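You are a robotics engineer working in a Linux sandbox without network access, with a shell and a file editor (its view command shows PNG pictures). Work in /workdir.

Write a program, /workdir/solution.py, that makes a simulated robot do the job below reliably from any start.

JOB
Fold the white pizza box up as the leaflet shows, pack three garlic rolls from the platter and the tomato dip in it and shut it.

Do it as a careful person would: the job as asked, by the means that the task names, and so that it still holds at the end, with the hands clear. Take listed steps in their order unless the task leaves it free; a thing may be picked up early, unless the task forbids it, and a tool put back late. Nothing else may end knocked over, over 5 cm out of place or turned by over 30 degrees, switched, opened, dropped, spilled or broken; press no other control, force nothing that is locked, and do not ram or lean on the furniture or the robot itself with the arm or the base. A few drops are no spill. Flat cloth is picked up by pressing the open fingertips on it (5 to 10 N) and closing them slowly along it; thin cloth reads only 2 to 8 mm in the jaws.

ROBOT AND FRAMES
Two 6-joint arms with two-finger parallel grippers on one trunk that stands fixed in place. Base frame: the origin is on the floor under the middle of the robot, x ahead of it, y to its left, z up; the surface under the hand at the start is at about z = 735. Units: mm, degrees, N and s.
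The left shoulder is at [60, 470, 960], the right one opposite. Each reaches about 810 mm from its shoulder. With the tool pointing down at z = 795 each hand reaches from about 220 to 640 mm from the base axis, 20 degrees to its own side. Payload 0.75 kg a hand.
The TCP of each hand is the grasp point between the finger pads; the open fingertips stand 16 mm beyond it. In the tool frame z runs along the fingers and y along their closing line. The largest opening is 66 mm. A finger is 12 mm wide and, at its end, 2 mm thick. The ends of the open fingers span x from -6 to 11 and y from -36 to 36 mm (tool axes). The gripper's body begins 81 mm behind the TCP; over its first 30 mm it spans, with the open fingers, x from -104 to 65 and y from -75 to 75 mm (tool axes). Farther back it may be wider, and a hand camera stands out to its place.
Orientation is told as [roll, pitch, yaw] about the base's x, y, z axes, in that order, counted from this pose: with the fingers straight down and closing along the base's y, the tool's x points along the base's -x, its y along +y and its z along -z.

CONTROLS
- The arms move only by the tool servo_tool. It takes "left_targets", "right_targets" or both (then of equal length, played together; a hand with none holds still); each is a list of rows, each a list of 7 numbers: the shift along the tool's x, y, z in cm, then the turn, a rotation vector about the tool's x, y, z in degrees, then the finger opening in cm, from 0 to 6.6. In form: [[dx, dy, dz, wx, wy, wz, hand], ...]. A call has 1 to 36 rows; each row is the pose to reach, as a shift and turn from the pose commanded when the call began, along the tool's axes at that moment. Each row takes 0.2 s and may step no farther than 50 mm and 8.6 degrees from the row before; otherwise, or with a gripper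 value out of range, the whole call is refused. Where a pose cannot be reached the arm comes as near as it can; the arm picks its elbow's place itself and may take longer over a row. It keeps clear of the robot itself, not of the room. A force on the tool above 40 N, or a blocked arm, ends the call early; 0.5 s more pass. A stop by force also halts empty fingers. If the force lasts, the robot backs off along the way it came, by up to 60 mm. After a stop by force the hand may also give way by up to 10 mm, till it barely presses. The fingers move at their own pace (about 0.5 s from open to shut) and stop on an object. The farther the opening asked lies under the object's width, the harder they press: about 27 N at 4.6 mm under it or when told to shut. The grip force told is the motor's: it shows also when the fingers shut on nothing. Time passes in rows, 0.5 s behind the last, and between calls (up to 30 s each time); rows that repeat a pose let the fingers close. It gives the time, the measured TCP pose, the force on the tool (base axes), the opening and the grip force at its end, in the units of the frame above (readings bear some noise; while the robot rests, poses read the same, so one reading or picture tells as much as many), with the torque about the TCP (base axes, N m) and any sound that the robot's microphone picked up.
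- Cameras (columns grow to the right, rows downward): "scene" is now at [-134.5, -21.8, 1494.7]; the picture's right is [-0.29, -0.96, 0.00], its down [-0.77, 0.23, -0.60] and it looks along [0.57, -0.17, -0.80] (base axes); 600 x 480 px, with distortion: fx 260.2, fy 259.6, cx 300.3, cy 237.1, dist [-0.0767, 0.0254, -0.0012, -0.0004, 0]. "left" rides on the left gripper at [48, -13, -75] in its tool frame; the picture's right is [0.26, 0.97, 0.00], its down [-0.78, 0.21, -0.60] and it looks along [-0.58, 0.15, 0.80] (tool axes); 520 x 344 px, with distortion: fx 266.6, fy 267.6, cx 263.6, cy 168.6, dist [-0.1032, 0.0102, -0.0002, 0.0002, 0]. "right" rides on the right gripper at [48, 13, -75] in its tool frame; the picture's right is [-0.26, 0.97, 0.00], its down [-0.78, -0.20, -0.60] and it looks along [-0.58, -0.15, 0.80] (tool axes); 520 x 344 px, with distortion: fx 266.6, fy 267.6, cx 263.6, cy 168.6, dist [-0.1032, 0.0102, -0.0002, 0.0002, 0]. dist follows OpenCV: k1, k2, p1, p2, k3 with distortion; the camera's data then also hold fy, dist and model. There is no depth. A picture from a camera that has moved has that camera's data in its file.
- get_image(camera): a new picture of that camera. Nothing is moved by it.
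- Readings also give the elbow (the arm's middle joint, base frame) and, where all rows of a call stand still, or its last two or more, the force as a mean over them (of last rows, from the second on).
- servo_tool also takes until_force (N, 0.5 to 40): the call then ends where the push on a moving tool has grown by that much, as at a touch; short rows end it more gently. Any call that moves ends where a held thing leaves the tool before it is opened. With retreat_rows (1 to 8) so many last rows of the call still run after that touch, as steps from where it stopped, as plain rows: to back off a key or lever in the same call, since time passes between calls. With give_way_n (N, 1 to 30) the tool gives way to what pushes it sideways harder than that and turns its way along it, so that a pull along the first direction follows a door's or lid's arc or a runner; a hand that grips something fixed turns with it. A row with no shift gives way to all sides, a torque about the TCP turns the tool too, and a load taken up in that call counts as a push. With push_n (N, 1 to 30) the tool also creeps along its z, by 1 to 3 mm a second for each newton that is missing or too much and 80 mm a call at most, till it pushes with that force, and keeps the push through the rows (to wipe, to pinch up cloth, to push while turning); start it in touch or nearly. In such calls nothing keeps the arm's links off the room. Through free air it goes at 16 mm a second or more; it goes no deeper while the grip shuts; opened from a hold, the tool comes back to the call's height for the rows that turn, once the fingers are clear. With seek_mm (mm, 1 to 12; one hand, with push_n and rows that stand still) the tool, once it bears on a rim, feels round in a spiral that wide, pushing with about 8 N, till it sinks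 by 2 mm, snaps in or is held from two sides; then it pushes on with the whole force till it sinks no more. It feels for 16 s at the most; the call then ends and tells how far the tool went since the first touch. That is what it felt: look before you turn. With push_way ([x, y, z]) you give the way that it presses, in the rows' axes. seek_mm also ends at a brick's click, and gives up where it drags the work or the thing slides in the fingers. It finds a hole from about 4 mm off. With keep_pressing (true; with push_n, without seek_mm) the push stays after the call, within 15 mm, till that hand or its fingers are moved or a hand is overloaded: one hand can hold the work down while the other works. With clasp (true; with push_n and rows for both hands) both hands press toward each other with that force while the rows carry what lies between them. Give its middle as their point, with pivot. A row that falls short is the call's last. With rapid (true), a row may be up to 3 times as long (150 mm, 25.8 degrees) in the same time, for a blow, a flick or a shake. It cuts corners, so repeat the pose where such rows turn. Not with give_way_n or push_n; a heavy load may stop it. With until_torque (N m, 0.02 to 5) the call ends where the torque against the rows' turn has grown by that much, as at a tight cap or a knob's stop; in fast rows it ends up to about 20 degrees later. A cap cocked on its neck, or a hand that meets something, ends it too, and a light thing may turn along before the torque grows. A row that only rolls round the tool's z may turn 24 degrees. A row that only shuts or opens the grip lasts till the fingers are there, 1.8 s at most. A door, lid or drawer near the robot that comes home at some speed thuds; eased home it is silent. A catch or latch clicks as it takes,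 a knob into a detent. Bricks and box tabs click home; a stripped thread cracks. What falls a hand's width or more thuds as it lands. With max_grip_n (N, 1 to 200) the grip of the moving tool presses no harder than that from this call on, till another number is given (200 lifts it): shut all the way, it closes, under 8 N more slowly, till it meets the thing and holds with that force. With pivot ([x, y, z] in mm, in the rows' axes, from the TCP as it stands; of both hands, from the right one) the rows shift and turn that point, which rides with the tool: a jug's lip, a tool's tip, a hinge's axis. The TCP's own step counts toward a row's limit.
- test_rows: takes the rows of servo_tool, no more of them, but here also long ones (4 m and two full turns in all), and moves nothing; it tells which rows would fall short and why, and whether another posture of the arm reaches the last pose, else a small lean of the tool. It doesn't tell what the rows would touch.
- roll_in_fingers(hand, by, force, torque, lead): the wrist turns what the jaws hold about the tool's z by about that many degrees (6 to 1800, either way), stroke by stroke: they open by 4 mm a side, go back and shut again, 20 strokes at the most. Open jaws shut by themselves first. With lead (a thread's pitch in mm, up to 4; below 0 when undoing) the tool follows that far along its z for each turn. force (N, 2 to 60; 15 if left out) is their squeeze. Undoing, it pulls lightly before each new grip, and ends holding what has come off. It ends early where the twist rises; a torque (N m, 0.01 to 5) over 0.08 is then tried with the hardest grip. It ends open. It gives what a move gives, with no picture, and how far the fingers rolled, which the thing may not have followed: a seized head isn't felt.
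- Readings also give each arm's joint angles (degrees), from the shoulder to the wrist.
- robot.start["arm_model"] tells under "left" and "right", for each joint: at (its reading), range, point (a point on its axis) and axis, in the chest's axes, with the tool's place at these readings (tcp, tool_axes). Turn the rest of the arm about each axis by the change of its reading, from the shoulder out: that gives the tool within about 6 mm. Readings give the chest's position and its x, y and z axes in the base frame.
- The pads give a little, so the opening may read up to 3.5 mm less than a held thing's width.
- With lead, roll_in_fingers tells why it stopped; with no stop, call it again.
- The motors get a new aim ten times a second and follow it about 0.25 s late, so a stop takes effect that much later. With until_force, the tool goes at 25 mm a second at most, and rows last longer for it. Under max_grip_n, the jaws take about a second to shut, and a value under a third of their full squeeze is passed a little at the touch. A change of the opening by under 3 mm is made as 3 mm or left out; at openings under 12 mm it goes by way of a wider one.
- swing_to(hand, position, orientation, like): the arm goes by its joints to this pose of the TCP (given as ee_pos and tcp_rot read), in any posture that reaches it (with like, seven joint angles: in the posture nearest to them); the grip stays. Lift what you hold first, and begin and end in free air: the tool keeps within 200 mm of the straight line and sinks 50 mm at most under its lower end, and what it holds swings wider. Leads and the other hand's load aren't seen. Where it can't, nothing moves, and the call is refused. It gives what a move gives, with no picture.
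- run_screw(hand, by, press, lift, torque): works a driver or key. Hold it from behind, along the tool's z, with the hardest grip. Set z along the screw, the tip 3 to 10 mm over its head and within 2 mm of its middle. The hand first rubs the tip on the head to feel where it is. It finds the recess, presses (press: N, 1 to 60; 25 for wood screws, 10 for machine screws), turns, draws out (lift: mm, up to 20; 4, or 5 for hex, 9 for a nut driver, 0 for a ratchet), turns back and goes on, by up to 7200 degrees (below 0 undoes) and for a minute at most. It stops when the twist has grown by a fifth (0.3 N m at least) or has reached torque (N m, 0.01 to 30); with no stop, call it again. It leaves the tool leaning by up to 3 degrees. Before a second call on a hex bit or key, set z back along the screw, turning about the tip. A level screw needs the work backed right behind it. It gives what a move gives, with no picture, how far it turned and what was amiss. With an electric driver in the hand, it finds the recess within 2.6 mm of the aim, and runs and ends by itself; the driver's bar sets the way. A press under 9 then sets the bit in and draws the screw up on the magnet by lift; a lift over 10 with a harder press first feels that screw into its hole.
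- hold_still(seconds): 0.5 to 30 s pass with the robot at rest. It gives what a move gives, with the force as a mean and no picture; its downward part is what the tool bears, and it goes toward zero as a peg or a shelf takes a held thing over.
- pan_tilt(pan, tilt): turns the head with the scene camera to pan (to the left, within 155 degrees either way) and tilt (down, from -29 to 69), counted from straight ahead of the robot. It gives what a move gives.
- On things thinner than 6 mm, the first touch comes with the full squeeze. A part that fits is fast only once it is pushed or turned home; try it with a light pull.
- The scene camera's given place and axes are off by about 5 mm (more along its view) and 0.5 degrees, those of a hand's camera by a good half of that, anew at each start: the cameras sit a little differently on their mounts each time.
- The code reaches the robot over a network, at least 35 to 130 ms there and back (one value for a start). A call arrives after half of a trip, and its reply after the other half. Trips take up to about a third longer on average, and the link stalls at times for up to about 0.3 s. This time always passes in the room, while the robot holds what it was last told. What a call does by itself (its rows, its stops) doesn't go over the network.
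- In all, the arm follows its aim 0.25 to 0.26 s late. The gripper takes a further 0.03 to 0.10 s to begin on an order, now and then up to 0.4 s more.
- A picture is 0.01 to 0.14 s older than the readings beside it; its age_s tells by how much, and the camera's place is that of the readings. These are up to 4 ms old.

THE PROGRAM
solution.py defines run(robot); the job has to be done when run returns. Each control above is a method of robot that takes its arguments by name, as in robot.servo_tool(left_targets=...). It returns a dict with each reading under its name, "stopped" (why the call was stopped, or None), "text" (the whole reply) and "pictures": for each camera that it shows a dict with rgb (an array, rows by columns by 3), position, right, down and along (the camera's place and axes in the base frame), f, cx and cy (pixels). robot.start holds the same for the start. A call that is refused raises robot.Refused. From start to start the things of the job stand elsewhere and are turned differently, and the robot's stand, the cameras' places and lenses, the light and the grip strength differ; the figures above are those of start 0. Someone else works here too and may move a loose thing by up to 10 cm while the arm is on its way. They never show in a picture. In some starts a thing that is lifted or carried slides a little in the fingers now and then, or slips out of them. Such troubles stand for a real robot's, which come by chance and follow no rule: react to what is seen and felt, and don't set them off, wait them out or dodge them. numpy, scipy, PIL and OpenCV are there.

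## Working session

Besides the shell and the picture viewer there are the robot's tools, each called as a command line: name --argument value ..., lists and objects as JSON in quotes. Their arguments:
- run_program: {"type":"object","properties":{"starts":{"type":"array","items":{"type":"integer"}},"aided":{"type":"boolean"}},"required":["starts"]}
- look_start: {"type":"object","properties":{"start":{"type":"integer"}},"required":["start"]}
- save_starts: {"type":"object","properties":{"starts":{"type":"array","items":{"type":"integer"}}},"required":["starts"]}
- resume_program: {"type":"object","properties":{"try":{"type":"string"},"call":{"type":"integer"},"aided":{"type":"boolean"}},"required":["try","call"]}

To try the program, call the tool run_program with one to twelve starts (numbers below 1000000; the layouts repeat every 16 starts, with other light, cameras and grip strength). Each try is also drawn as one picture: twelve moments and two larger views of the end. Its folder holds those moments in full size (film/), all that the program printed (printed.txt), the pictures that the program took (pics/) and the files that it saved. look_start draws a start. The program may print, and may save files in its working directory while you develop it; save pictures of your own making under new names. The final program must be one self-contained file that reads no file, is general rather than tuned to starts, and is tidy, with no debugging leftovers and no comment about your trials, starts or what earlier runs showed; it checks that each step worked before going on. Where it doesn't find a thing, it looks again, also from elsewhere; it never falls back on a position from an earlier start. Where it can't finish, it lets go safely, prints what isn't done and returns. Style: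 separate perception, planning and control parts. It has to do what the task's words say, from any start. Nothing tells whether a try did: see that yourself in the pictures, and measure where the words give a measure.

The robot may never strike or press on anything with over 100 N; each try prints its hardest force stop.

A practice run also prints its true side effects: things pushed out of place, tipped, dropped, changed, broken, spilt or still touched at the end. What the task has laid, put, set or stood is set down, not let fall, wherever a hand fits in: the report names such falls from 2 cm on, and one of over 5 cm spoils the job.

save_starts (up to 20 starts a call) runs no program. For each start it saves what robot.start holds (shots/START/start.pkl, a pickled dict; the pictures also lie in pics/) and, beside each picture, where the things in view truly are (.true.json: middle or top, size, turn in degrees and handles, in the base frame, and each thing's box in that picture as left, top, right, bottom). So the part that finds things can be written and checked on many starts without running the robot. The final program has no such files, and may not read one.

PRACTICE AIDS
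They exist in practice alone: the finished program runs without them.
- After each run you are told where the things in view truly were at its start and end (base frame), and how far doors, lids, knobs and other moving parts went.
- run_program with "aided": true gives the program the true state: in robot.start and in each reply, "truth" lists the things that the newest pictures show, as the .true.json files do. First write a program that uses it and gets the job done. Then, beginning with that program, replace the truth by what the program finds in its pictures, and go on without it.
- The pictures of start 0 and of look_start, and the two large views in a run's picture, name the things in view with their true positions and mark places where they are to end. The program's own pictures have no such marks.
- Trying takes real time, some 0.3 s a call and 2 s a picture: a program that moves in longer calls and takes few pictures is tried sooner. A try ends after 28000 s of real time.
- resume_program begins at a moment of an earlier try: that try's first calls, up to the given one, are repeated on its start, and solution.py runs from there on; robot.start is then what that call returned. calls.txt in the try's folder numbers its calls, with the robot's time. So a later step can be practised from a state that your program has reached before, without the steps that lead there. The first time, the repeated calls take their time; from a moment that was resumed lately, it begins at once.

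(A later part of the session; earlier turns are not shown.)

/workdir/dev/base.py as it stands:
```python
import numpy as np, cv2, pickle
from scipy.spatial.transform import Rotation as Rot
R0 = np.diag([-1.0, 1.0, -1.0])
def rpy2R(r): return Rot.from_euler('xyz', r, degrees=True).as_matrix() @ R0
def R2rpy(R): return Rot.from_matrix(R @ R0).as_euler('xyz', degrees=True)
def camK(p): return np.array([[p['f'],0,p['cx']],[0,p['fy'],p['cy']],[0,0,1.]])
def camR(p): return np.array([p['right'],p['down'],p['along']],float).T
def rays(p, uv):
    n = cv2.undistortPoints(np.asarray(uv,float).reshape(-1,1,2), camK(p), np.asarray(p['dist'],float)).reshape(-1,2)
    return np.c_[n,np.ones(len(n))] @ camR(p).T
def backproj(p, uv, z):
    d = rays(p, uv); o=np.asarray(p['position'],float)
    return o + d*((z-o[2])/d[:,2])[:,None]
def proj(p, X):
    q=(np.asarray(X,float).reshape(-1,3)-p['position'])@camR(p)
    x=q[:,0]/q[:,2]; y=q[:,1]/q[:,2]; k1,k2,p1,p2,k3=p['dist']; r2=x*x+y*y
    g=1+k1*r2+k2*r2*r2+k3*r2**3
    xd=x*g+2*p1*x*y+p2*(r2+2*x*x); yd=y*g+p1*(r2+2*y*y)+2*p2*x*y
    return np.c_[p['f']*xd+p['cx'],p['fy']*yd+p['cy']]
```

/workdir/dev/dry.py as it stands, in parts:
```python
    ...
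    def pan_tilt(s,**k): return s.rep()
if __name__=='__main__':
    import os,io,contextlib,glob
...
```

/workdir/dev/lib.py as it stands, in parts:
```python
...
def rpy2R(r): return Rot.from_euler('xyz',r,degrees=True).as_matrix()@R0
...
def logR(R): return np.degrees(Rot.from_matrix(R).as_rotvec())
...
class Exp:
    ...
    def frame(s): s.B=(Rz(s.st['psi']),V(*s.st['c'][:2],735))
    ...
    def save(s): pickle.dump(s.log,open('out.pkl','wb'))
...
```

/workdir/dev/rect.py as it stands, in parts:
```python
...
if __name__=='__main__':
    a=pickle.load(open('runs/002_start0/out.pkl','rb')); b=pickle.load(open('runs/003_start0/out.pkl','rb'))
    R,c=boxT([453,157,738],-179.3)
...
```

```bash
cd /workdir; cat > dev/fitk.py <<'E'
import sys; sys.path.insert(0,'dev')
from lib import *; from kin import Kin
np.set_printoptions(precision=3,suppress=True,linewidth=200)
for run in sys.argv[1:]:
  L=pickle.load(open(f'runs/{run}/out.pkl','rb')); d=L[-1][2]
  for h in HANDS:
    D=[]; K=Kin(d['arm_model'][h]); prev=None; E=[]
    for tag,cmd,r in L[2:-1]:
        if h+'_ee_pos' not in r or r['stopped']: continue
        if prev is not None and np.allclose(prev,cmd[h][0]): continue
        prev=cmd[h][0]
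        q=np.array(r[h+'_joint angles'])[Kin.J]; pf,Rf=K.fk(q); E.append(np.r_[pf-r[h+'_ee_pos'],logR(Rf@rpy2R(r[h+'_tcp_rot']).T)])
        q,_=K.ik(np.array(r[h+'_ee_pos']),rpy2R(r[h+'_tcp_rot']),q)
        qc,e=K.ik(cmd[h][0],cmd[h][1],q)
        if e>1: continue
        p,R,J=K.jac(q); _,_,P,A=K.fk(q,True)
        tau=J.T@np.r_[np.array(r[h+'_force'])/1000,r[h+'_wrist_torque']]
        g=[np.array([A[i]@np.cross(X-P[i],[0,0,-1e-3]) if i<=k else 0 for i in range(6)]) for X,k in ((P[2],1),(P[4],3),(p,5))]
        D.append((np.radians(q-qc),tau,np.array(g),tag=='free'))
    dq=np.array([d[0] for d in D]); tau=np.array([d[1] for d in D]); g=np.array([d[2] for d in D]); fr=np.array([d[3] for d in D])
    print(run,h,len(D),'fk err',np.abs(E).max(0))
    for i in range(6):
        cols={0:[],1:[0,1,2],2:[1,2],3:[2],4:[2],5:[]}[i]
        A=np.c_[tau[:,i],g[:,cols,i],np.ones(len(D))]; x=np.linalg.lstsq(A,dq[:,i],rcond=1e-4)[0]
        print(' ',i,'kp %.1f'%(1/x[0]),'grav',x[1:],'res %.2f sd %.2f mean %.2f'%(np.degrees(np.std(A@x-dq[:,i])),np.degrees(dq[:,i].std()),np.degrees(dq[fr,i].mean())),'tau free %.2f +- %.2f'%(tau[fr,i].mean(),tau[fr,i].std()))
E
python3 dev/fitk.py 021_start4 021_start12
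```

```text
021_start4 left 37 fk err [0.595 0.67  0.689 0.128 0.111 0.153]
  0 kp 113.9 grav [-0.002] res 0.28 sd 0.34 mean 0.00 tau free 0.01 +- 0.23
  1 kp 243.2 grav [ 0.031 -0.091  0.019  0.038] res 0.47 sd 1.07 mean 0.75 tau free 0.20 +- 0.34
  2 kp 169.0 grav [ 0.042  0.037 -0.009] res 0.30 sd 0.64 mean 0.83 tau free 0.24 +- 0.89
  3 kp 291.0 grav [ 0.167 -0.   ] res 0.30 sd 0.36 mean -0.00 tau free 0.01 +- 0.08
  4 kp 88.3 grav [ 0.057 -0.001] res 0.40 sd 0.63 mean -0.03 tau free 0.12 +- 0.57
  5 kp 9.4 grav [0.001] res 0.38 sd 0.51 mean 0.06 tau free 0.01 +- 0.04
021_start4 right 15 fk err [0.399 0.581 0.533 0.104 0.089 0.074]
  0 kp 273.9 grav [0.001] res 0.29 sd 0.30 mean 0.04 tau free 0.11 +- 0.40
  1 kp -154.3 grav [-0.157  0.161 -0.032 -0.01 ] res 0.63 sd 0.66 mean 1.07 tau free 0.24 +- 0.34
  2 kp 109.8 grav [-0.271 -0.004  0.081] res 0.23 sd 0.58 mean 0.50 tau free 0.37 +- 1.16
  3 kp 43.9 grav [-0.028 -0.002] res 0.24 sd 0.28 mean -0.08 tau free 0.02 +- 0.12
  4 kp -1172.8 grav [0.079 0.   ] res 0.32 sd 0.36 mean 0.17 tau free 0.19 +- 0.75
  5 kp 14.4 grav [0.002] res 0.29 sd 0.31 mean 0.14 tau free 0.01 +- 0.03
021_start12 left 29 fk err [0.742 0.623 0.751 0.078 0.097 0.089]
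  0 kp 132.1 grav [-0.001] res 0.28 sd 0.31 mean -0.05 tau free -0.05 +- 0.24
  1 kp 232.8 grav [-0.087  0.055 -0.004  0.008] res 0.55 sd 1.04 mean 0.90 tau free 0.16 +- 0.37
  2 kp 138.7 grav [-0.016  0.054 -0.006] res 0.39 sd 0.74 mean 0.42 tau free 0.23 +- 1.09
  3 kp 59.5 grav [ 0.054 -0.001] res 0.45 sd 0.47 mean 0.02 tau free -0.01 +- 0.08
  4 kp 194.3 grav [0.075 0.004] res 0.43 sd 0.49 mean 0.31 tau free 0.13 +- 0.67
  5 kp 9.7 grav [-0.001] res 0.48 sd 0.52 mean -0.13 tau free 0.00 +- 0.03
021_start12 right 15 fk err [0.461 0.351 0.623 0.071 0.098 0.073]
  0 kp 194.5 grav [0.] res 0.32 sd 0.32 mean -0.06 tau free -0.05 +- 0.24
  1 kp -127.5 grav [-0.17   0.18  -0.039 -0.018] res 0.61 sd 0.63 mean 0.84 tau free 0.05 +- 0.24
  2 kp 113.8 grav [ 0.065 -0.064  0.014] res 0.41 sd 0.64 mean 0.72 tau free 0.17 +- 1.05
  3 kp 256.8 grav [ 0.157 -0.001] res 0.42 sd 0.52 mean -0.07 tau free -0.03 +- 0.07
  4 kp -362.9 grav [ 0.138 -0.003] res 0.37 sd 0.47 mean 0.06 tau free 0.12 +- 0.68
  5 kp 6.2 grav [0.] res 0.53 sd 0.63 mean -0.07 tau free -0.01 +- 0.03
```

```bash
cd /workdir; cat > dev/fitk.py <<'E'
import sys; sys.path.insert(0,'dev')
from lib import *; from kin import Kin
np.set_printoptions(precision=2,suppress=True,linewidth=200)
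for run in sys.argv[1:]:
  L=pickle.load(open(f'runs/{run}/out.pkl','rb')); d=L[-1][2]
  for h in HANDS:
    D=[]; K=Kin(d['arm_model'][h]); prev=None; qp=None
    for tag,cmd,r in L[1:-1]:
        if h+'_ee_pos' not in r or r['stopped']: continue
        if prev is not None and np.allclose(prev,cmd[h][0]): continue
        prev=cmd[h][0]
        q=np.array(r[h+'_joint angles'])[Kin.J]
        q,_=K.ik(np.array(r[h+'_ee_pos']),rpy2R(r[h+'_tcp_rot']),q)
        qc,e=K.ik(cmd[h][0],cmd[h][1],q)
        if e>1: continue
        p,R,J=K.jac(q); _,_,P,A=K.fk(q,True)
        tau=J.T@np.r_[np.array(r[h+'_force'])/1000,r[h+'_wrist_torque']]
        g=[np.array([A[i]@np.cross(X-P[i],[0,0,-1e-3]) if i<=k else 0 for i in range(6)]) for X,k in ((P[2],1),(P[4],3),(p,5))]
        if qp is not None:
            D.append((q-qc,tau,np.array(g),np.clip((qc-qp)/1.0,-1,1)))
            if run==sys.argv[1] and h=='left': print(tag[:2],q-qc,tau,np.sign(qc-qp).astype(int),np.array(g)[2,[1,2,4]])
        qp=qc
    dq,tau,g,sg=[np.array([d[k] for d in D]) for k in range(4)]
    print(run,h,len(D))
    for i in range(6):
        cols={0:[],1:[1,2],2:[2],3:[2],4:[2],5:[]}[i]
        A=np.c_[tau[:,i],sg[:,i],g[:,cols,i]]; x=np.linalg.lstsq(A,dq[:,i],rcond=1e-4)[0]
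        print(' ',i,x,'res %.2f sd %.2f'%(np.std(A@x-dq[:,i]),dq[:,i].std()))
E
python3 dev/fitk.py 021_start4 021_start12
```

```text
fr [-0.36  0.49  1.19 -0.61  0.06  0.47] [ 0.11  0.14  0.8  -0.02  0.44  0.01] [ 1  1 -1  1 -1 -1] [0.55 0.39 0.11]
fr [ 0.17  1.41  0.47 -0.26 -0.58 -0.49] [-0.13  0.36 -0.71 -0.02 -0.63 -0.06] [-1 -1  1  1  1  1] [0.44 0.3  0.03]
fr [ 0.26 -0.08  2.01 -0.11 -0.74 -0.36] [ 0.22  0.79  1.16 -0.08  0.61 -0.04] [-1  1 -1 -1  1  1] [0.52 0.31 0.01]
fr [ 0.18  1.09  0.33  0.18 -0.2   0.34] [ 0.09  0.04 -0.89  0.05 -0.6   0.02] [-1 -1  1 -1 -1 -1] [ 0.31  0.24 -0.03]
fr [-0.27  0.12  0.83 -0.58  0.91  0.48] [ 0.17 -0.36  0.41  0.04  0.38  0.06] [ 1  1 -1  1 -1  1] [0.46 0.37 0.08]
fr [ 0.23  0.09  0.71  0.92  0.75 -0.91] [-0.34  0.12  1.    0.04  0.53 -0.02] [-1  1 -1 -1 -1  1] [0.47 0.34 0.06]
fr [ 0.04  0.68  0.7  -0.2  -0.16  0.63] [0.05 0.34 1.15 0.13 0.75 0.05] [ 1  1 -1  1  1 -1] [ 0.47  0.26 -0.03]
fr [ 0.18  0.83  0.4  -0.37 -0.12 -0.17] [-0.52 -0.46 -0.62 -0.2  -0.28 -0.05] [-1  1  1  1 -1  1] [ 0.48  0.27 -0.01]
fr [-0.36  1.61  0.04  0.46  0.26  0.31] [-0.1   0.57 -0.49  0.02 -0.36  0.06] [ 1 -1  1 -1 -1 -1] [0.45 0.34 0.09]
fr [ 0.12  0.32  1.18 -0.2  -0.26  0.4 ] [0.22 0.62 1.38 0.01 0.83 0.08] [-1  1 -1  1  1 -1] [ 0.49  0.27 -0.03]
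fr [-0.01  1.63  0.74  0.33 -0.43 -0.78] [ 0.16  0.34 -0.62  0.04 -0.51 -0.02] [ 1 -1  1 -1 -1  1] [0.47 0.29 0.03]
fr [ 0.01  0.13  1.89  0.69 -0.05 -0.69] [ 0.32  0.12  1.12  0.14  0.85 -0.01] [-1  1 -1 -1 -1  1] [0.61 0.39 0.1 ]
fr [-0.16  1.76  0.37 -0.14  0.15  0.73] [-0.05 -0.07 -1.14 -0.   -0.61  0.02] [ 1 -1  1  1 -1 -1] [0.53 0.35 0.1 ]
fr [ 0.54  1.44  0.72 -0.76 -0.6   1.09] [ 0.3   0.62 -0.69  0.11 -0.5   0.04] [-1 -1  1  1  1 -1] [0.48 0.38 0.11]
go [ 0.14  1.22 -0.36  0.13 -0.04 -0.73] [ 0.01  0.03 -0.71 -0.06 -0.49 -0.04] [-1 -1  1 -1  1  1] [ 0.28  0.25 -0.  ]
fr [-0.16  0.2   0.89  0.08 -0.01  0.58] [-0.12  0.29  1.09 -0.04  0.55  0.01] [ 1  1 -1 -1 -1 -1] [ 0.37  0.2  -0.  ]
pr [-0.18  0.52  0.55 -0.03  0.19  0.25] [0.03 0.16 0.92 0.08 0.52 0.04] [ 1  1 -1 -1 -1  1] [ 0.37  0.18 -0.  ]
pr [-0.14 -0.04 -0.12 -0.12  0.98  0.35] [-0.31 -4.52 -0.35 -0.06  1.2   0.05] [ 1  1  1 -1 -1  1] [ 0.38  0.18 -0.  ]
pr [-0.15 -1.1  -0.34 -0.16  1.73  0.29] [-0.09 -9.78 -1.48  0.05  2.1   0.07] [-1  1  1  1 -1 -1] [ 0.38  0.18 -0.  ]
pr [ 0.67 -1.13 -0.28  0.05  1.64  0.63] [ 0.51 -9.65 -1.67  0.35  1.97  0.16] [-1  1 -1 -1  1 -1] [ 0.38  0.18 -0.  ]
pr [-0.93 -1.14 -0.29 -0.48  1.65 -0.45] [-0.53 -9.36 -1.39 -0.37  1.99 -0.17] [ 1 -1  1  1  1  1] [ 0.38  0.18 -0.  ]
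pr [-0.07 -1.05 -0.58 -0.42  1.12  0.47] [-0.25 -7.94 -2.14 -0.11  1.07 -0.  ] [-1 -1  1 -1 -1 -1] [0.38 0.18 0.  ]
pr [-0.06 -1.53  0.54 -0.42  1.11  0.48] [-0.23 -8.15 -0.14 -0.03  2.26  0.05] [ 1  1 -1  1  1 -1] [ 0.38  0.18 -0.  ]
pr [-0.06 -0.02  0.4  -0.32 -0.13  0.39] [ 0.09 -2.34 -0.91  0.03  0.1   0.01] [ 1 -1  1  1  1 -1] [ 0.38  0.18 -0.  ]
pr [-0.06  1.65  0.56 -0.25  0.07  0.44] [0.07 1.04 0.71 0.01 0.09 0.  ] [-1 -1 -1  1  1 -1] [ 0.37  0.18 -0.01]
pr [-0.12  1.55  0.94 -0.21 -0.21  0.33] [0.09 0.66 0.64 0.07 0.14 0.04] [-1 -1 -1  1  1 -1] [ 0.37  0.21 -0.01]
fr [-0.32  0.3   0.78  0.54  0.5  -0.66] [-0.2  -0.16  0.82 -0.05  0.52 -0.02] [ 1  1 -1 -1 -1  1] [0.49 0.29 0.06]
pr [-0.43 -0.04  0.78  0.38  0.44 -0.54] [-0.16 -3.06  0.13 -0.06  0.68 -0.03] [ 1  1 -1 -1 -1  1] [0.5  0.27 0.06]
pr [-0.38 -0.56 -0.01  0.25  0.77 -0.41] [-0.12 -5.58 -1.31 -0.07  0.37 -0.04] [ 1  1  1 -1 -1  1] [0.5  0.27 0.07]
pr [-0.39 -1.32 -0.31  0.17  0.83 -0.37] [ -0.95 -10.76  -2.94  -0.2    0.34  -0.02] [ 1  1  1 -1 -1  1] [0.5  0.28 0.07]
pr [ 0.29 -1.34 -0.24  0.03  0.67  0.4 ] [  0.49 -10.18  -3.01   0.09   0.17   0.06] [-1 -1  1  1 -1 -1] [0.5  0.28 0.07]
pr [-1.06 -1.34 -0.19  0.18  0.52 -0.73] [-1.15 -9.41 -2.71 -0.35  0.2  -0.14] [ 1  1 -1 -1  1  1] [0.5  0.28 0.07]
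pr [-0.36 -1.   -0.82 -0.15  0.32  0.33] [-0.96 -9.11 -4.06 -0.21 -0.63 -0.01] [-1 -1  1  1 -1 -1] [0.5  0.28 0.07]
pr [-0.38 -1.45  0.05  0.02  0.6   0.16] [ 0.04 -9.39 -1.66 -0.01  0.75  0.  ] [-1  1 -1  1  1 -1] [0.5  0.28 0.07]
pr [-0.36 -0.05 -0.27 -0.08 -0.28  0.29] [ 0.25 -4.78 -2.68 -0.01 -0.7  -0.01] [-1 -1  1  1  1 -1] [0.5  0.28 0.07]
pr [-0.36  1.55  0.    0.28  0.14  0.01] [ 0.42 -0.05 -0.03  0.09 -0.02  0.01] [-1 -1 -1  1  1 -1] [0.5  0.27 0.06]
pr [-0.29  1.73  1.22  0.04 -0.24  0.41] [ 0.2   0.88  0.31  0.06 -0.06  0.03] [-1 -1 -1  1  1 -1] [0.49 0.29 0.06]
021_start4 left 37
  0 [ 0.46 -0.24] res 0.20 sd 0.34
  1 [ 0.2  -0.51  1.44  0.47] res 0.31 sd 1.07
  2 [ 0.33 -0.11  2.19] res 0.30 sd 0.64
  3 [ 0.45 -0.31  5.27] res 0.22 sd 0.36
  4 [ 0.6  -0.19  1.85] res 0.37 sd 0.63
  5 [ 2.62 -0.42] res 0.27 sd 0.51
021_start4 right 15
  0 [ 0.01 -0.28] res 0.12 sd 0.30
  1 [ 0.2  -0.69  1.73  0.65] res 0.26 sd 0.66
  2 [ 0.38 -0.05  1.17] res 0.29 sd 0.58
  3 [ 0.85 -0.09 -2.61] res 0.24 sd 0.28
  4 [-0.05 -0.15  3.36] res 0.29 sd 0.36
  5 [ 4.03 -0.05] res 0.29 sd 0.31
021_start12 left 29
  0 [ 0.52 -0.21] res 0.22 sd 0.31
  1 [ 0.26 -0.54  3.45 -1.2 ] res 0.33 sd 1.04
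  2 [ 0.35 -0.17  0.97] res 0.38 sd 0.74
  3 [ 1.31 -0.19  0.64] res 0.42 sd 0.47
  4 [ 0.32 -0.22  5.84] res 0.39 sd 0.49
  5 [ 3.05 -0.2 ] res 0.45 sd 0.52
021_start12 right 15
  0 [ 0.13 -0.25] res 0.20 sd 0.32
  1 [-0.16 -0.56  1.28  0.68] res 0.35 sd 0.63
  2 [0.85 0.48 1.96] res 0.47 sd 0.64
  3 [ 0.06 -0.22  4.32] res 0.39 sd 0.52
  4 [-0.09 -0.22  3.49] res 0.32 sd 0.47
  5 [ 2.19 -0.36] res 0.47 sd 0.63
```

```bash
cd /workdir
python3 dev/rect.py > /dev/null; python3 - <<'E'
import pickle,glob,numpy as np
for r in ('002_start0','003_start0'):
    L=pickle.load(open(f'runs/{r}/out.pkl','rb'))
    for i,x in enumerate(L):
        for k,p in x['pictures'].items(): print(r,i,k,np.round(p['position']),np.round(p['along'],2))
E
```

```text
002_start0 0 left [474.  69. 927.] [ 0.93 -0.09 -0.34]
002_start0 1 left [535. 144. 940.] [ 0.93 -0.07 -0.37]
002_start0 2 left [514. 141. 857.] [ 0.94 -0.08 -0.34]
002_start0 3 left [513.  32. 850.] [ 0.93 -0.08 -0.35]
002_start0 4 left [ 400.  185. 1020.] [ 0.25  0.18 -0.95]
002_start0 5 left [398. 236. 914.] [ 0.26  0.16 -0.95]
002_start0 6 left [399.  39. 907.] [ 0.25  0.17 -0.95]
002_start0 7 scene [-134.  -22. 1495.] [ 0.57 -0.17 -0.8 ]
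003_start0 0 right [ 510. -175.  938.] [ 0.98  0.1  -0.19]
003_start0 1 right [ 559. -140.  956.] [ 0.98  0.1  -0.19]
003_start0 2 right [ 570. -139.  910.] [ 0.98  0.11 -0.18]
003_start0 3 right [ 571. -203.  895.] [ 0.97  0.09 -0.2 ]
003_start0 4 right [ 578. -200.  939.] [ 0.97  0.1  -0.21]
003_start0 5 right [585. -98. 954.] [ 0.94  0.27 -0.19]
003_start0 6 right [ 574. -100.  879.] [ 0.94  0.26 -0.21]
003_start0 7 right [ 361.  -93. 1018.] [ 0.27 -0.1  -0.96]
003_start0 8 right [376. -93. 933.] [ 0.29 -0.09 -0.95]
```

View /workdir/tmp/a.jpg

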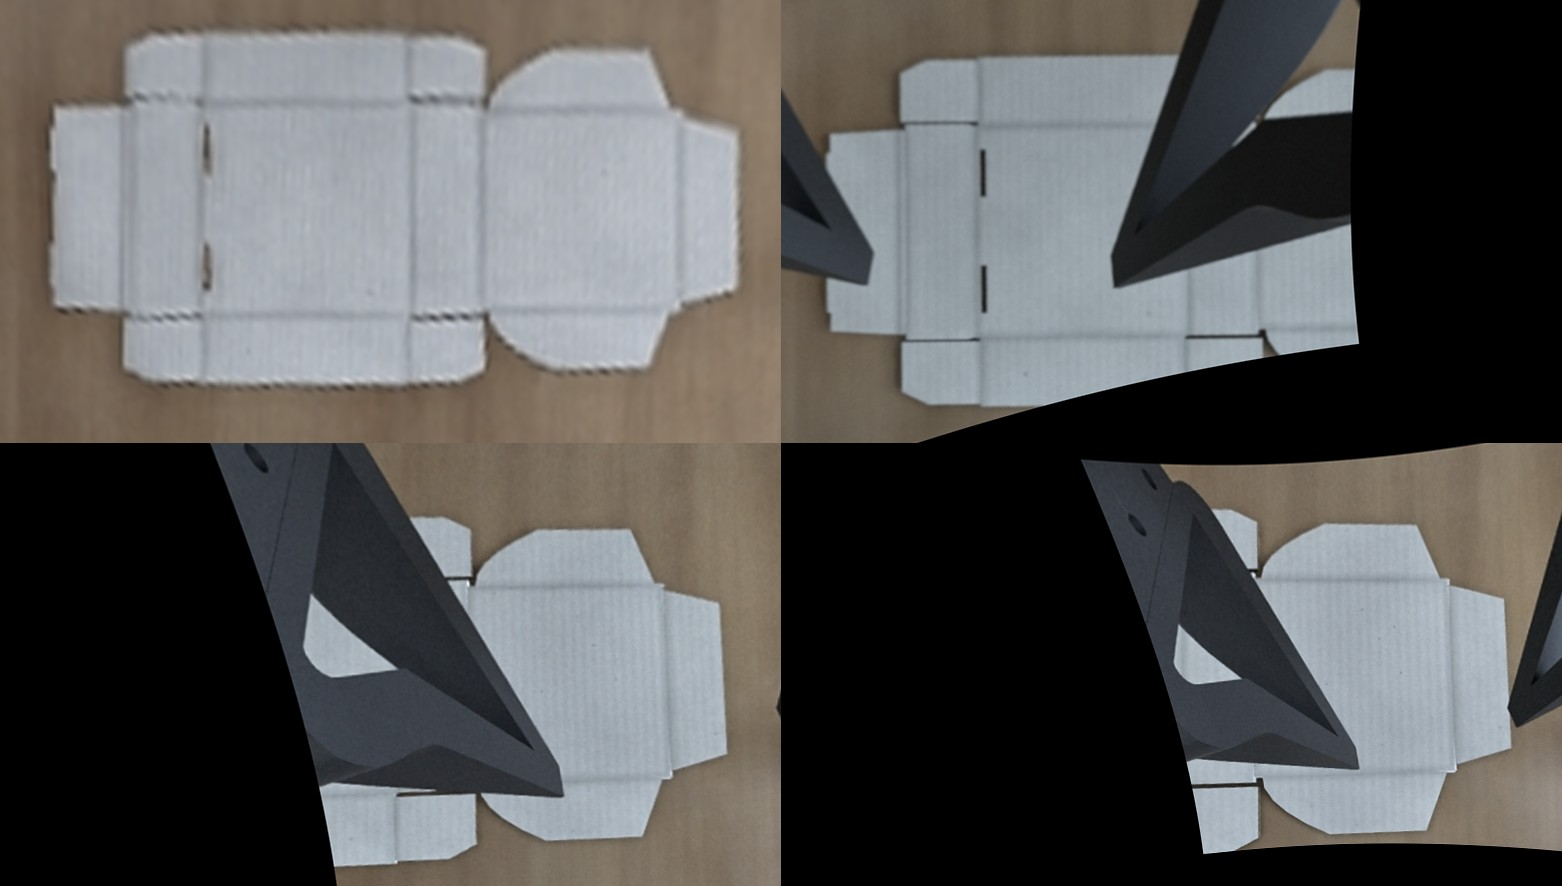

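```bash
cd /workdir; mkdir -p src; cat > src/a_geom.py <<'E'
import numpy as np
import cv2
from scipy.spatial.transform import Rotation

# ----------------------------------------------------------------------------------------------
# Geometry (mm and degrees throughout)
# ----------------------------------------------------------------------------------------------

TABLE = 735.0
EX, EY, UP = np.eye(3)
HANDS = ("left", "right")
TOOL_DOWN = np.diag([-1.0, 1.0, -1.0])


def vec(*values):
    return np.array(values, float)


def unit(v):
    return np.asarray(v, float) / np.linalg.norm(v)


def cos_sin(angle):
    return np.cos(np.radians(angle)), np.sin(np.radians(angle))


def turn(rotation_vector):
    """Rotation matrix of a rotation vector."""
    return cv2.Rodrigues(np.radians(np.asarray(rotation_vector, float)))[0]


def turn_of(matrix):
    """Rotation vector of a rotation matrix."""
    return np.degrees(Rotation.from_matrix(matrix).as_rotvec())


def tool_axes(roll_pitch_yaw):
    return Rotation.from_euler("xyz", roll_pitch_yaw, degrees=True).as_matrix() @ TOOL_DOWN


def tool(heading, pitch=0.0):
    """Tool axes with the hand camera facing `heading` and the fingers pitched that way."""
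    return turn(UP * heading) @ turn(-EY * pitch) @ TOOL_DOWN


def wrap(angle):
    return (angle + 180.0) % 360.0 - 180.0
E
cat > src/b_model.py <<'E'


# ----------------------------------------------------------------------------------------------
# The box. Its frame lies on the table under the middle of the floor panel, with Y toward the
# front wall and the lid at -Y. Outlines are those of the flat blank.
# ----------------------------------------------------------------------------------------------

CARD = 3.0


class Panel:
    """A panel of the blank: it hangs on `parent` at the crease through `hinge` and runs along `out`."""

    def __init__(self, parent, hinge, out, outline):
        self.parent = parent
        self.hinge = vec(*hinge, CARD / 2)
        self.out = vec(*out, 0)
        self.axis = np.cross(self.out, UP)
        self.outline = np.array(outline, float)
        if cv2.contourArea(self.outline.astype(np.float32), oriented=True) < 0:
            self.outline = self.outline[::-1]
        self.length = ((self.outline - self.hinge[:2]) @ self.out[:2]).max()


def mirrored(half):
    return list(half) + [(-x, y) for x, y in reversed(half)]


def make_panels():
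    panels = {
        "floor": Panel(None, (0, 0), (1, 0), mirrored([(81.5, -81.5), (81.5, 81.3)])),
        "front": Panel("floor", (0, 81.3), (0, 1), mirrored([(82, 81.3), (82, 134.1)])),
        "top": Panel("front", (0, 134.1), (0, 1), mirrored([(77, 134.1), (77, 141)])),
        "inner": Panel("top", (0, 141), (0, 1), mirrored([(77, 141), (77, 193), (62, 193), (62, 196), (26, 196), (26, 193)])),
        "back": Panel("floor", (0, -81.5), (0, -1), mirrored([(80, -81.5), (80, -134.5)])),
        "lid": Panel("back", (0, -134.5), (0, -1), mirrored([(77, -134.5), (77, -287.8)])),
        "flap": Panel("lid", (0, -287.8), (0, -1), mirrored([(72, -287.8), (60, -331.5)])),
    }
    for s, side in ((1, "far"), (-1, "near")):
        panels[side + " side"] = Panel("floor", (s * 81.5, 0), (s, 0),
                                       [(s * 81.5, -78.3), (s * 135, -78.3), (s * 135, 78.3), (s * 81.5, 78.3)])
        for e, end in ((1, "front"), (-1, "back")):
            ear = [(83, 78.3), (133, 78.3), (133, 121), (124, 137), (83, 137)]
            panels[f"{side} {end} ear"] = Panel(side + " side", (s * 108, e * 78.3), (0, e), [(s * x, e * y) for x, y in ear])
        wing = [(77, -138), (92, -148), (107, -167), (118, -192), (118, -262), (77, -280)]
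        panels[side + " wing"] = Panel("lid", (s * 77, -210), (s, 0), [(s * x, y) for x, y in wing])
    return panels


PANELS = make_panels()


class Box:
    """Where the box lies and how far each crease is folded."""

    def __init__(self, x, y, yaw, angles=None):
        self.x, self.y, self.yaw = float(x), float(y), float(yaw)
        self.angles = {name: 0.0 for name in PANELS} if angles is None else dict(angles)

    def copy(self):
        return Box(self.x, self.y, self.yaw, self.angles)

    @property
    def axes(self):
        return turn(UP * self.yaw)

    def world(self, point):
        return np.asarray(point, float) @ self.axes.T + vec(self.x, self.y, TABLE)

    def local(self, point):
        return (np.asarray(point, float) - vec(self.x, self.y, TABLE)) @ self.axes

    def frames(self):
        """For each panel the rotation and shift that take its flat points to the base frame."""
        frames = {}
        for name, panel in PANELS.items():
            if panel.parent is None:
                frames[name] = self.axes, vec(self.x, self.y, TABLE)
            else:
                rotation, shift = frames[panel.parent]
                fold = turn(panel.axis * self.angles[name])
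                frames[name] = rotation @ fold, rotation @ (panel.hinge - fold @ panel.hinge) + shift
        return frames
E
cat > dev/fit0.py <<'E'
import sys,pickle,json,glob
for f in ('a_geom','b_model'): exec(open(f'src/{f}.py').read())
from PIL import Image
from scipy.optimize import least_squares
np.set_printoptions(precision=1,suppress=True,linewidth=200)
def proj(p,X,d):
    R=turn(d[3:])@np.array([p['right'],p['down'],p['along']]).T; q=(X-p['position']-d[:3])@R
    x,y=q[:,0]/q[:,2],q[:,1]/q[:,2]; k1,k2,p1,p2,k3=p['dist']; r2=x*x+y*y; g=1+k1*r2+k2*r2*r2
    uv=np.c_[p['f']*(x*g+2*p1*x*y+p2*(r2+2*x*x))+p['cx'],p['fy']*(y*g+p1*(r2+2*y*y)+2*p2*x*y)+p['cy']]; uv[(r2>2)|(q[:,2]<0)]=-50; return uv
def rect(p,box,d,xr,yr,s):
    Y,X=np.meshgrid(np.arange(*yr,1/s),np.arange(*xr,1/s)); uv=proj(p,box.world(np.c_[X.ravel(),Y.ravel(),X.ravel()*0+3]),d).astype(np.float32).reshape(*X.shape,2)
    return cv2.remap(p['rgb'],uv[...,0],uv[...,1],cv2.INTER_CUBIC)
def fit(p,box,segs):
    P=[];N=[];K=[]
    for k,(a,b) in enumerate(segs):
        a,b=vec(*a,3),vec(*b,3); n=int(np.linalg.norm(b-a)/3)
        for t in np.linspace(.12,.88,max(n,2)): P.append(a+(b-a)*t); N.append(np.cross(unit(b-a),UP)); K.append(k)
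    P,N,K=box.world(np.array(P)),np.array(N)@box.axes.T,np.array(K); d=np.zeros(6); im=p['rgb'][...,2].astype(np.float32)
    for rng in (20,10,4,3,3):
        s=np.arange(-rng,rng+.01,.25); uv=proj(p,(P[:,None]+s[None,:,None]*N[:,None]).reshape(-1,3),d).astype(np.float32).reshape(len(P),-1,2)
        pr=cv2.remap(im,uv[...,0],uv[...,1],cv2.INTER_LINEAR,borderValue=-1e4); g=-cv2.GaussianBlur(np.gradient(pr,axis=1),(0,0),2,sigmaY=.01)
        j=g.argmax(1); i=np.arange(len(P)); ok=(g[i,j]>2)&(pr.min(1)>=0)&(j>0)&(j<len(s)-1)&(pr[i,np.maximum(j-8,0)]>130)&((pr[i,np.minimum(j+10,len(s)-1)]>65))
        tgt=uv[i,j]; n=uv[:,-1]-uv[:,0]; tn=proj(p,P+np.cross(UP,N),d)-proj(p,P,d); n2=np.c_[tn[:,1],-tn[:,0]]; n2/=np.linalg.norm(n2,axis=1)[:,None]+1e-9
        d=least_squares(lambda d:np.r_[((proj(p,P,d)-tgt)*n2).sum(1)[ok],d[:3]/30,d[3:]/5],d,loss='cauchy',f_scale=rng/6).x
    return d,{k:(np.median(s[j][ok&(K==k)]).round(1)) for k in set(K[ok]) if (ok&(K==k)).sum()>2}
if __name__=='__main__':
    a=pickle.load(open('runs/002_start0/out.pkl','rb')); b=pickle.load(open('runs/003_start0/out.pkl','rb')); box=Box(453,157,.7)
    half=[(60,-331.5),(72,-287.8),(77,-280),(118,-262),(118,-192),(107,-167),(92,-148),(77,-138),(83,-137),(124,-137),(133,-121),(133,-78.3),(135,-78.3),(135,78.3),(133,78.3),(133,121),(124,137),(83,137),(77,141),(77,193),(62,193),(62,196),(26,196),(26,193)]
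    o=mirrored(half); segs=[(o[i],o[(i+1)%len(o)]) for i in range(len(o))]; segs=[s for s in segs if np.hypot(*np.subtract(*s))>9]
    ims=[]
    for p,yr in ((a[4]['pictures']['left'],(-150,210)),(a[5]['pictures']['left'],(-150,210)),(b[7]['pictures']['right'],(-345,15)),(b[8]['pictures']['right'],(-345,15))):
        d,res=fit(p,box,segs); print(d,[(segs[k],float(v)) for k,v in res.items() if abs(v)>.6]); s=2.3
        im=rect(p,box,d,(-145,145),yr,s); im=(255*(im/255)**.8).astype(np.uint8)
        for pn in PANELS.values():
            for x,y in pn.outline: cv2.circle(im,(int((y-yr[0])*s*16),int((x+145)*s*16)),24,(255,0,0),-1,cv2.LINE_AA,4)
        ims.append(im)
    Image.fromarray(np.vstack([np.hstack(ims[:2]),np.hstack(ims[2:])])).save('tmp/a.jpg',quality=92)
E
python3 dev/fit0.py; python3 - <<'E'
import json,numpy as np,collections
D=collections.defaultdict(list)
for n in range(16):
  for cam in('scene','left','right'):
    d=json.load(open(f'/workdir/shots/{n}/pics/000_{cam}.true.json'))['things']; d0=json.load(open(f'/workdir/shots/{n}/pics/000_scene.true.json'))['things']
    b=[t for t in d0 if t['name']=='white pizza box'][0]; c=np.array(b['centre'][:2])
    far=[t for t in d0 if t['name'].endswith(('lid flap','lid'))]
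    v=np.array(far[-1]['centre'][:2])-c; a=np.arctan2(v[1],v[0])+np.pi/2; R=np.array([[np.cos(a),-np.sin(a)],[np.sin(a),np.cos(a)]])
    for t in d:
        if 'pivot' in t: D[t['name'][16:]].append(np.r_[(np.array(t['pivot'][:2])-c)@R,(np.array(t['centre'][:2])-c)@R,((np.array(t['handles'][0][:2])-c)@R if 'handles' in t else [0,0])])
for k,v in D.items(): print(k,len(v),np.mean(v,0).round(1))
E
```

```text
[-4.1 10.8 -0.5 -1.4 -1.8 -1.6] [(((133, 121), (124, 137)), -0.8), (((-135, 78.3), (-135, -78.3)), 0.8)]
[ 7.1 -4.4 -4.4  2.2 -0.7  1.8] []
[25.7 -2.7  3.  -0.2  1.9 -1.3] [(((-118, -262), (-77, -280)), 2.1), (((-133, -78.3), (-133, -121)), -1.2)]
[ 9.2 10.2 -0.4 -2.5 -0.3 -1.7] [(((107, -167), (92, -148)), -1.4), (((124, -137), (133, -121)), -2.5)]
right back ear 48 [-108.7  -78.2 -107.9 -107.6 -103.6 -130.2]
right lid wing 48 [ -77.1 -211.4  -97.4 -214.8 -113.9 -227. ]
right side 48 [ -81.4    0.  -108.2   -0.     0.     0. ]
back wall 48 [   0.   -81.5   -0.  -108.4    0.     0. ]
lid 48 [   0.  -134.5    0.  -211.3    0.     0. ]
lid flap 30 [ 3.000e-01 -2.876e+02  0.000e+00 -3.095e+02  2.000e-01 -3.245e+02]
right front ear 36 [-108.7   78.1 -108.   107.3 -103.7  130.2]
left back ear 42 [ 108.9  -78.1  108.1 -107.6   97.5 -130.2]
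left lid wing 30 [  77.  -211.2   97.7 -214.4  114.1 -227. ]
front wall 21 [1.000e-01 8.120e+01 1.000e-01 1.079e+02 0.000e+00 0.000e+00]
left side 30 [ 81.5  -0.2 108.3  -0.2   0.    0. ]
wall top 12 [2.000e-01 1.341e+02 1.000e-01 1.380e+02 0.000e+00 0.000e+00]
inner wall 3 [ -0.2 140.9   0.5 167.1   0.  185.5]
```

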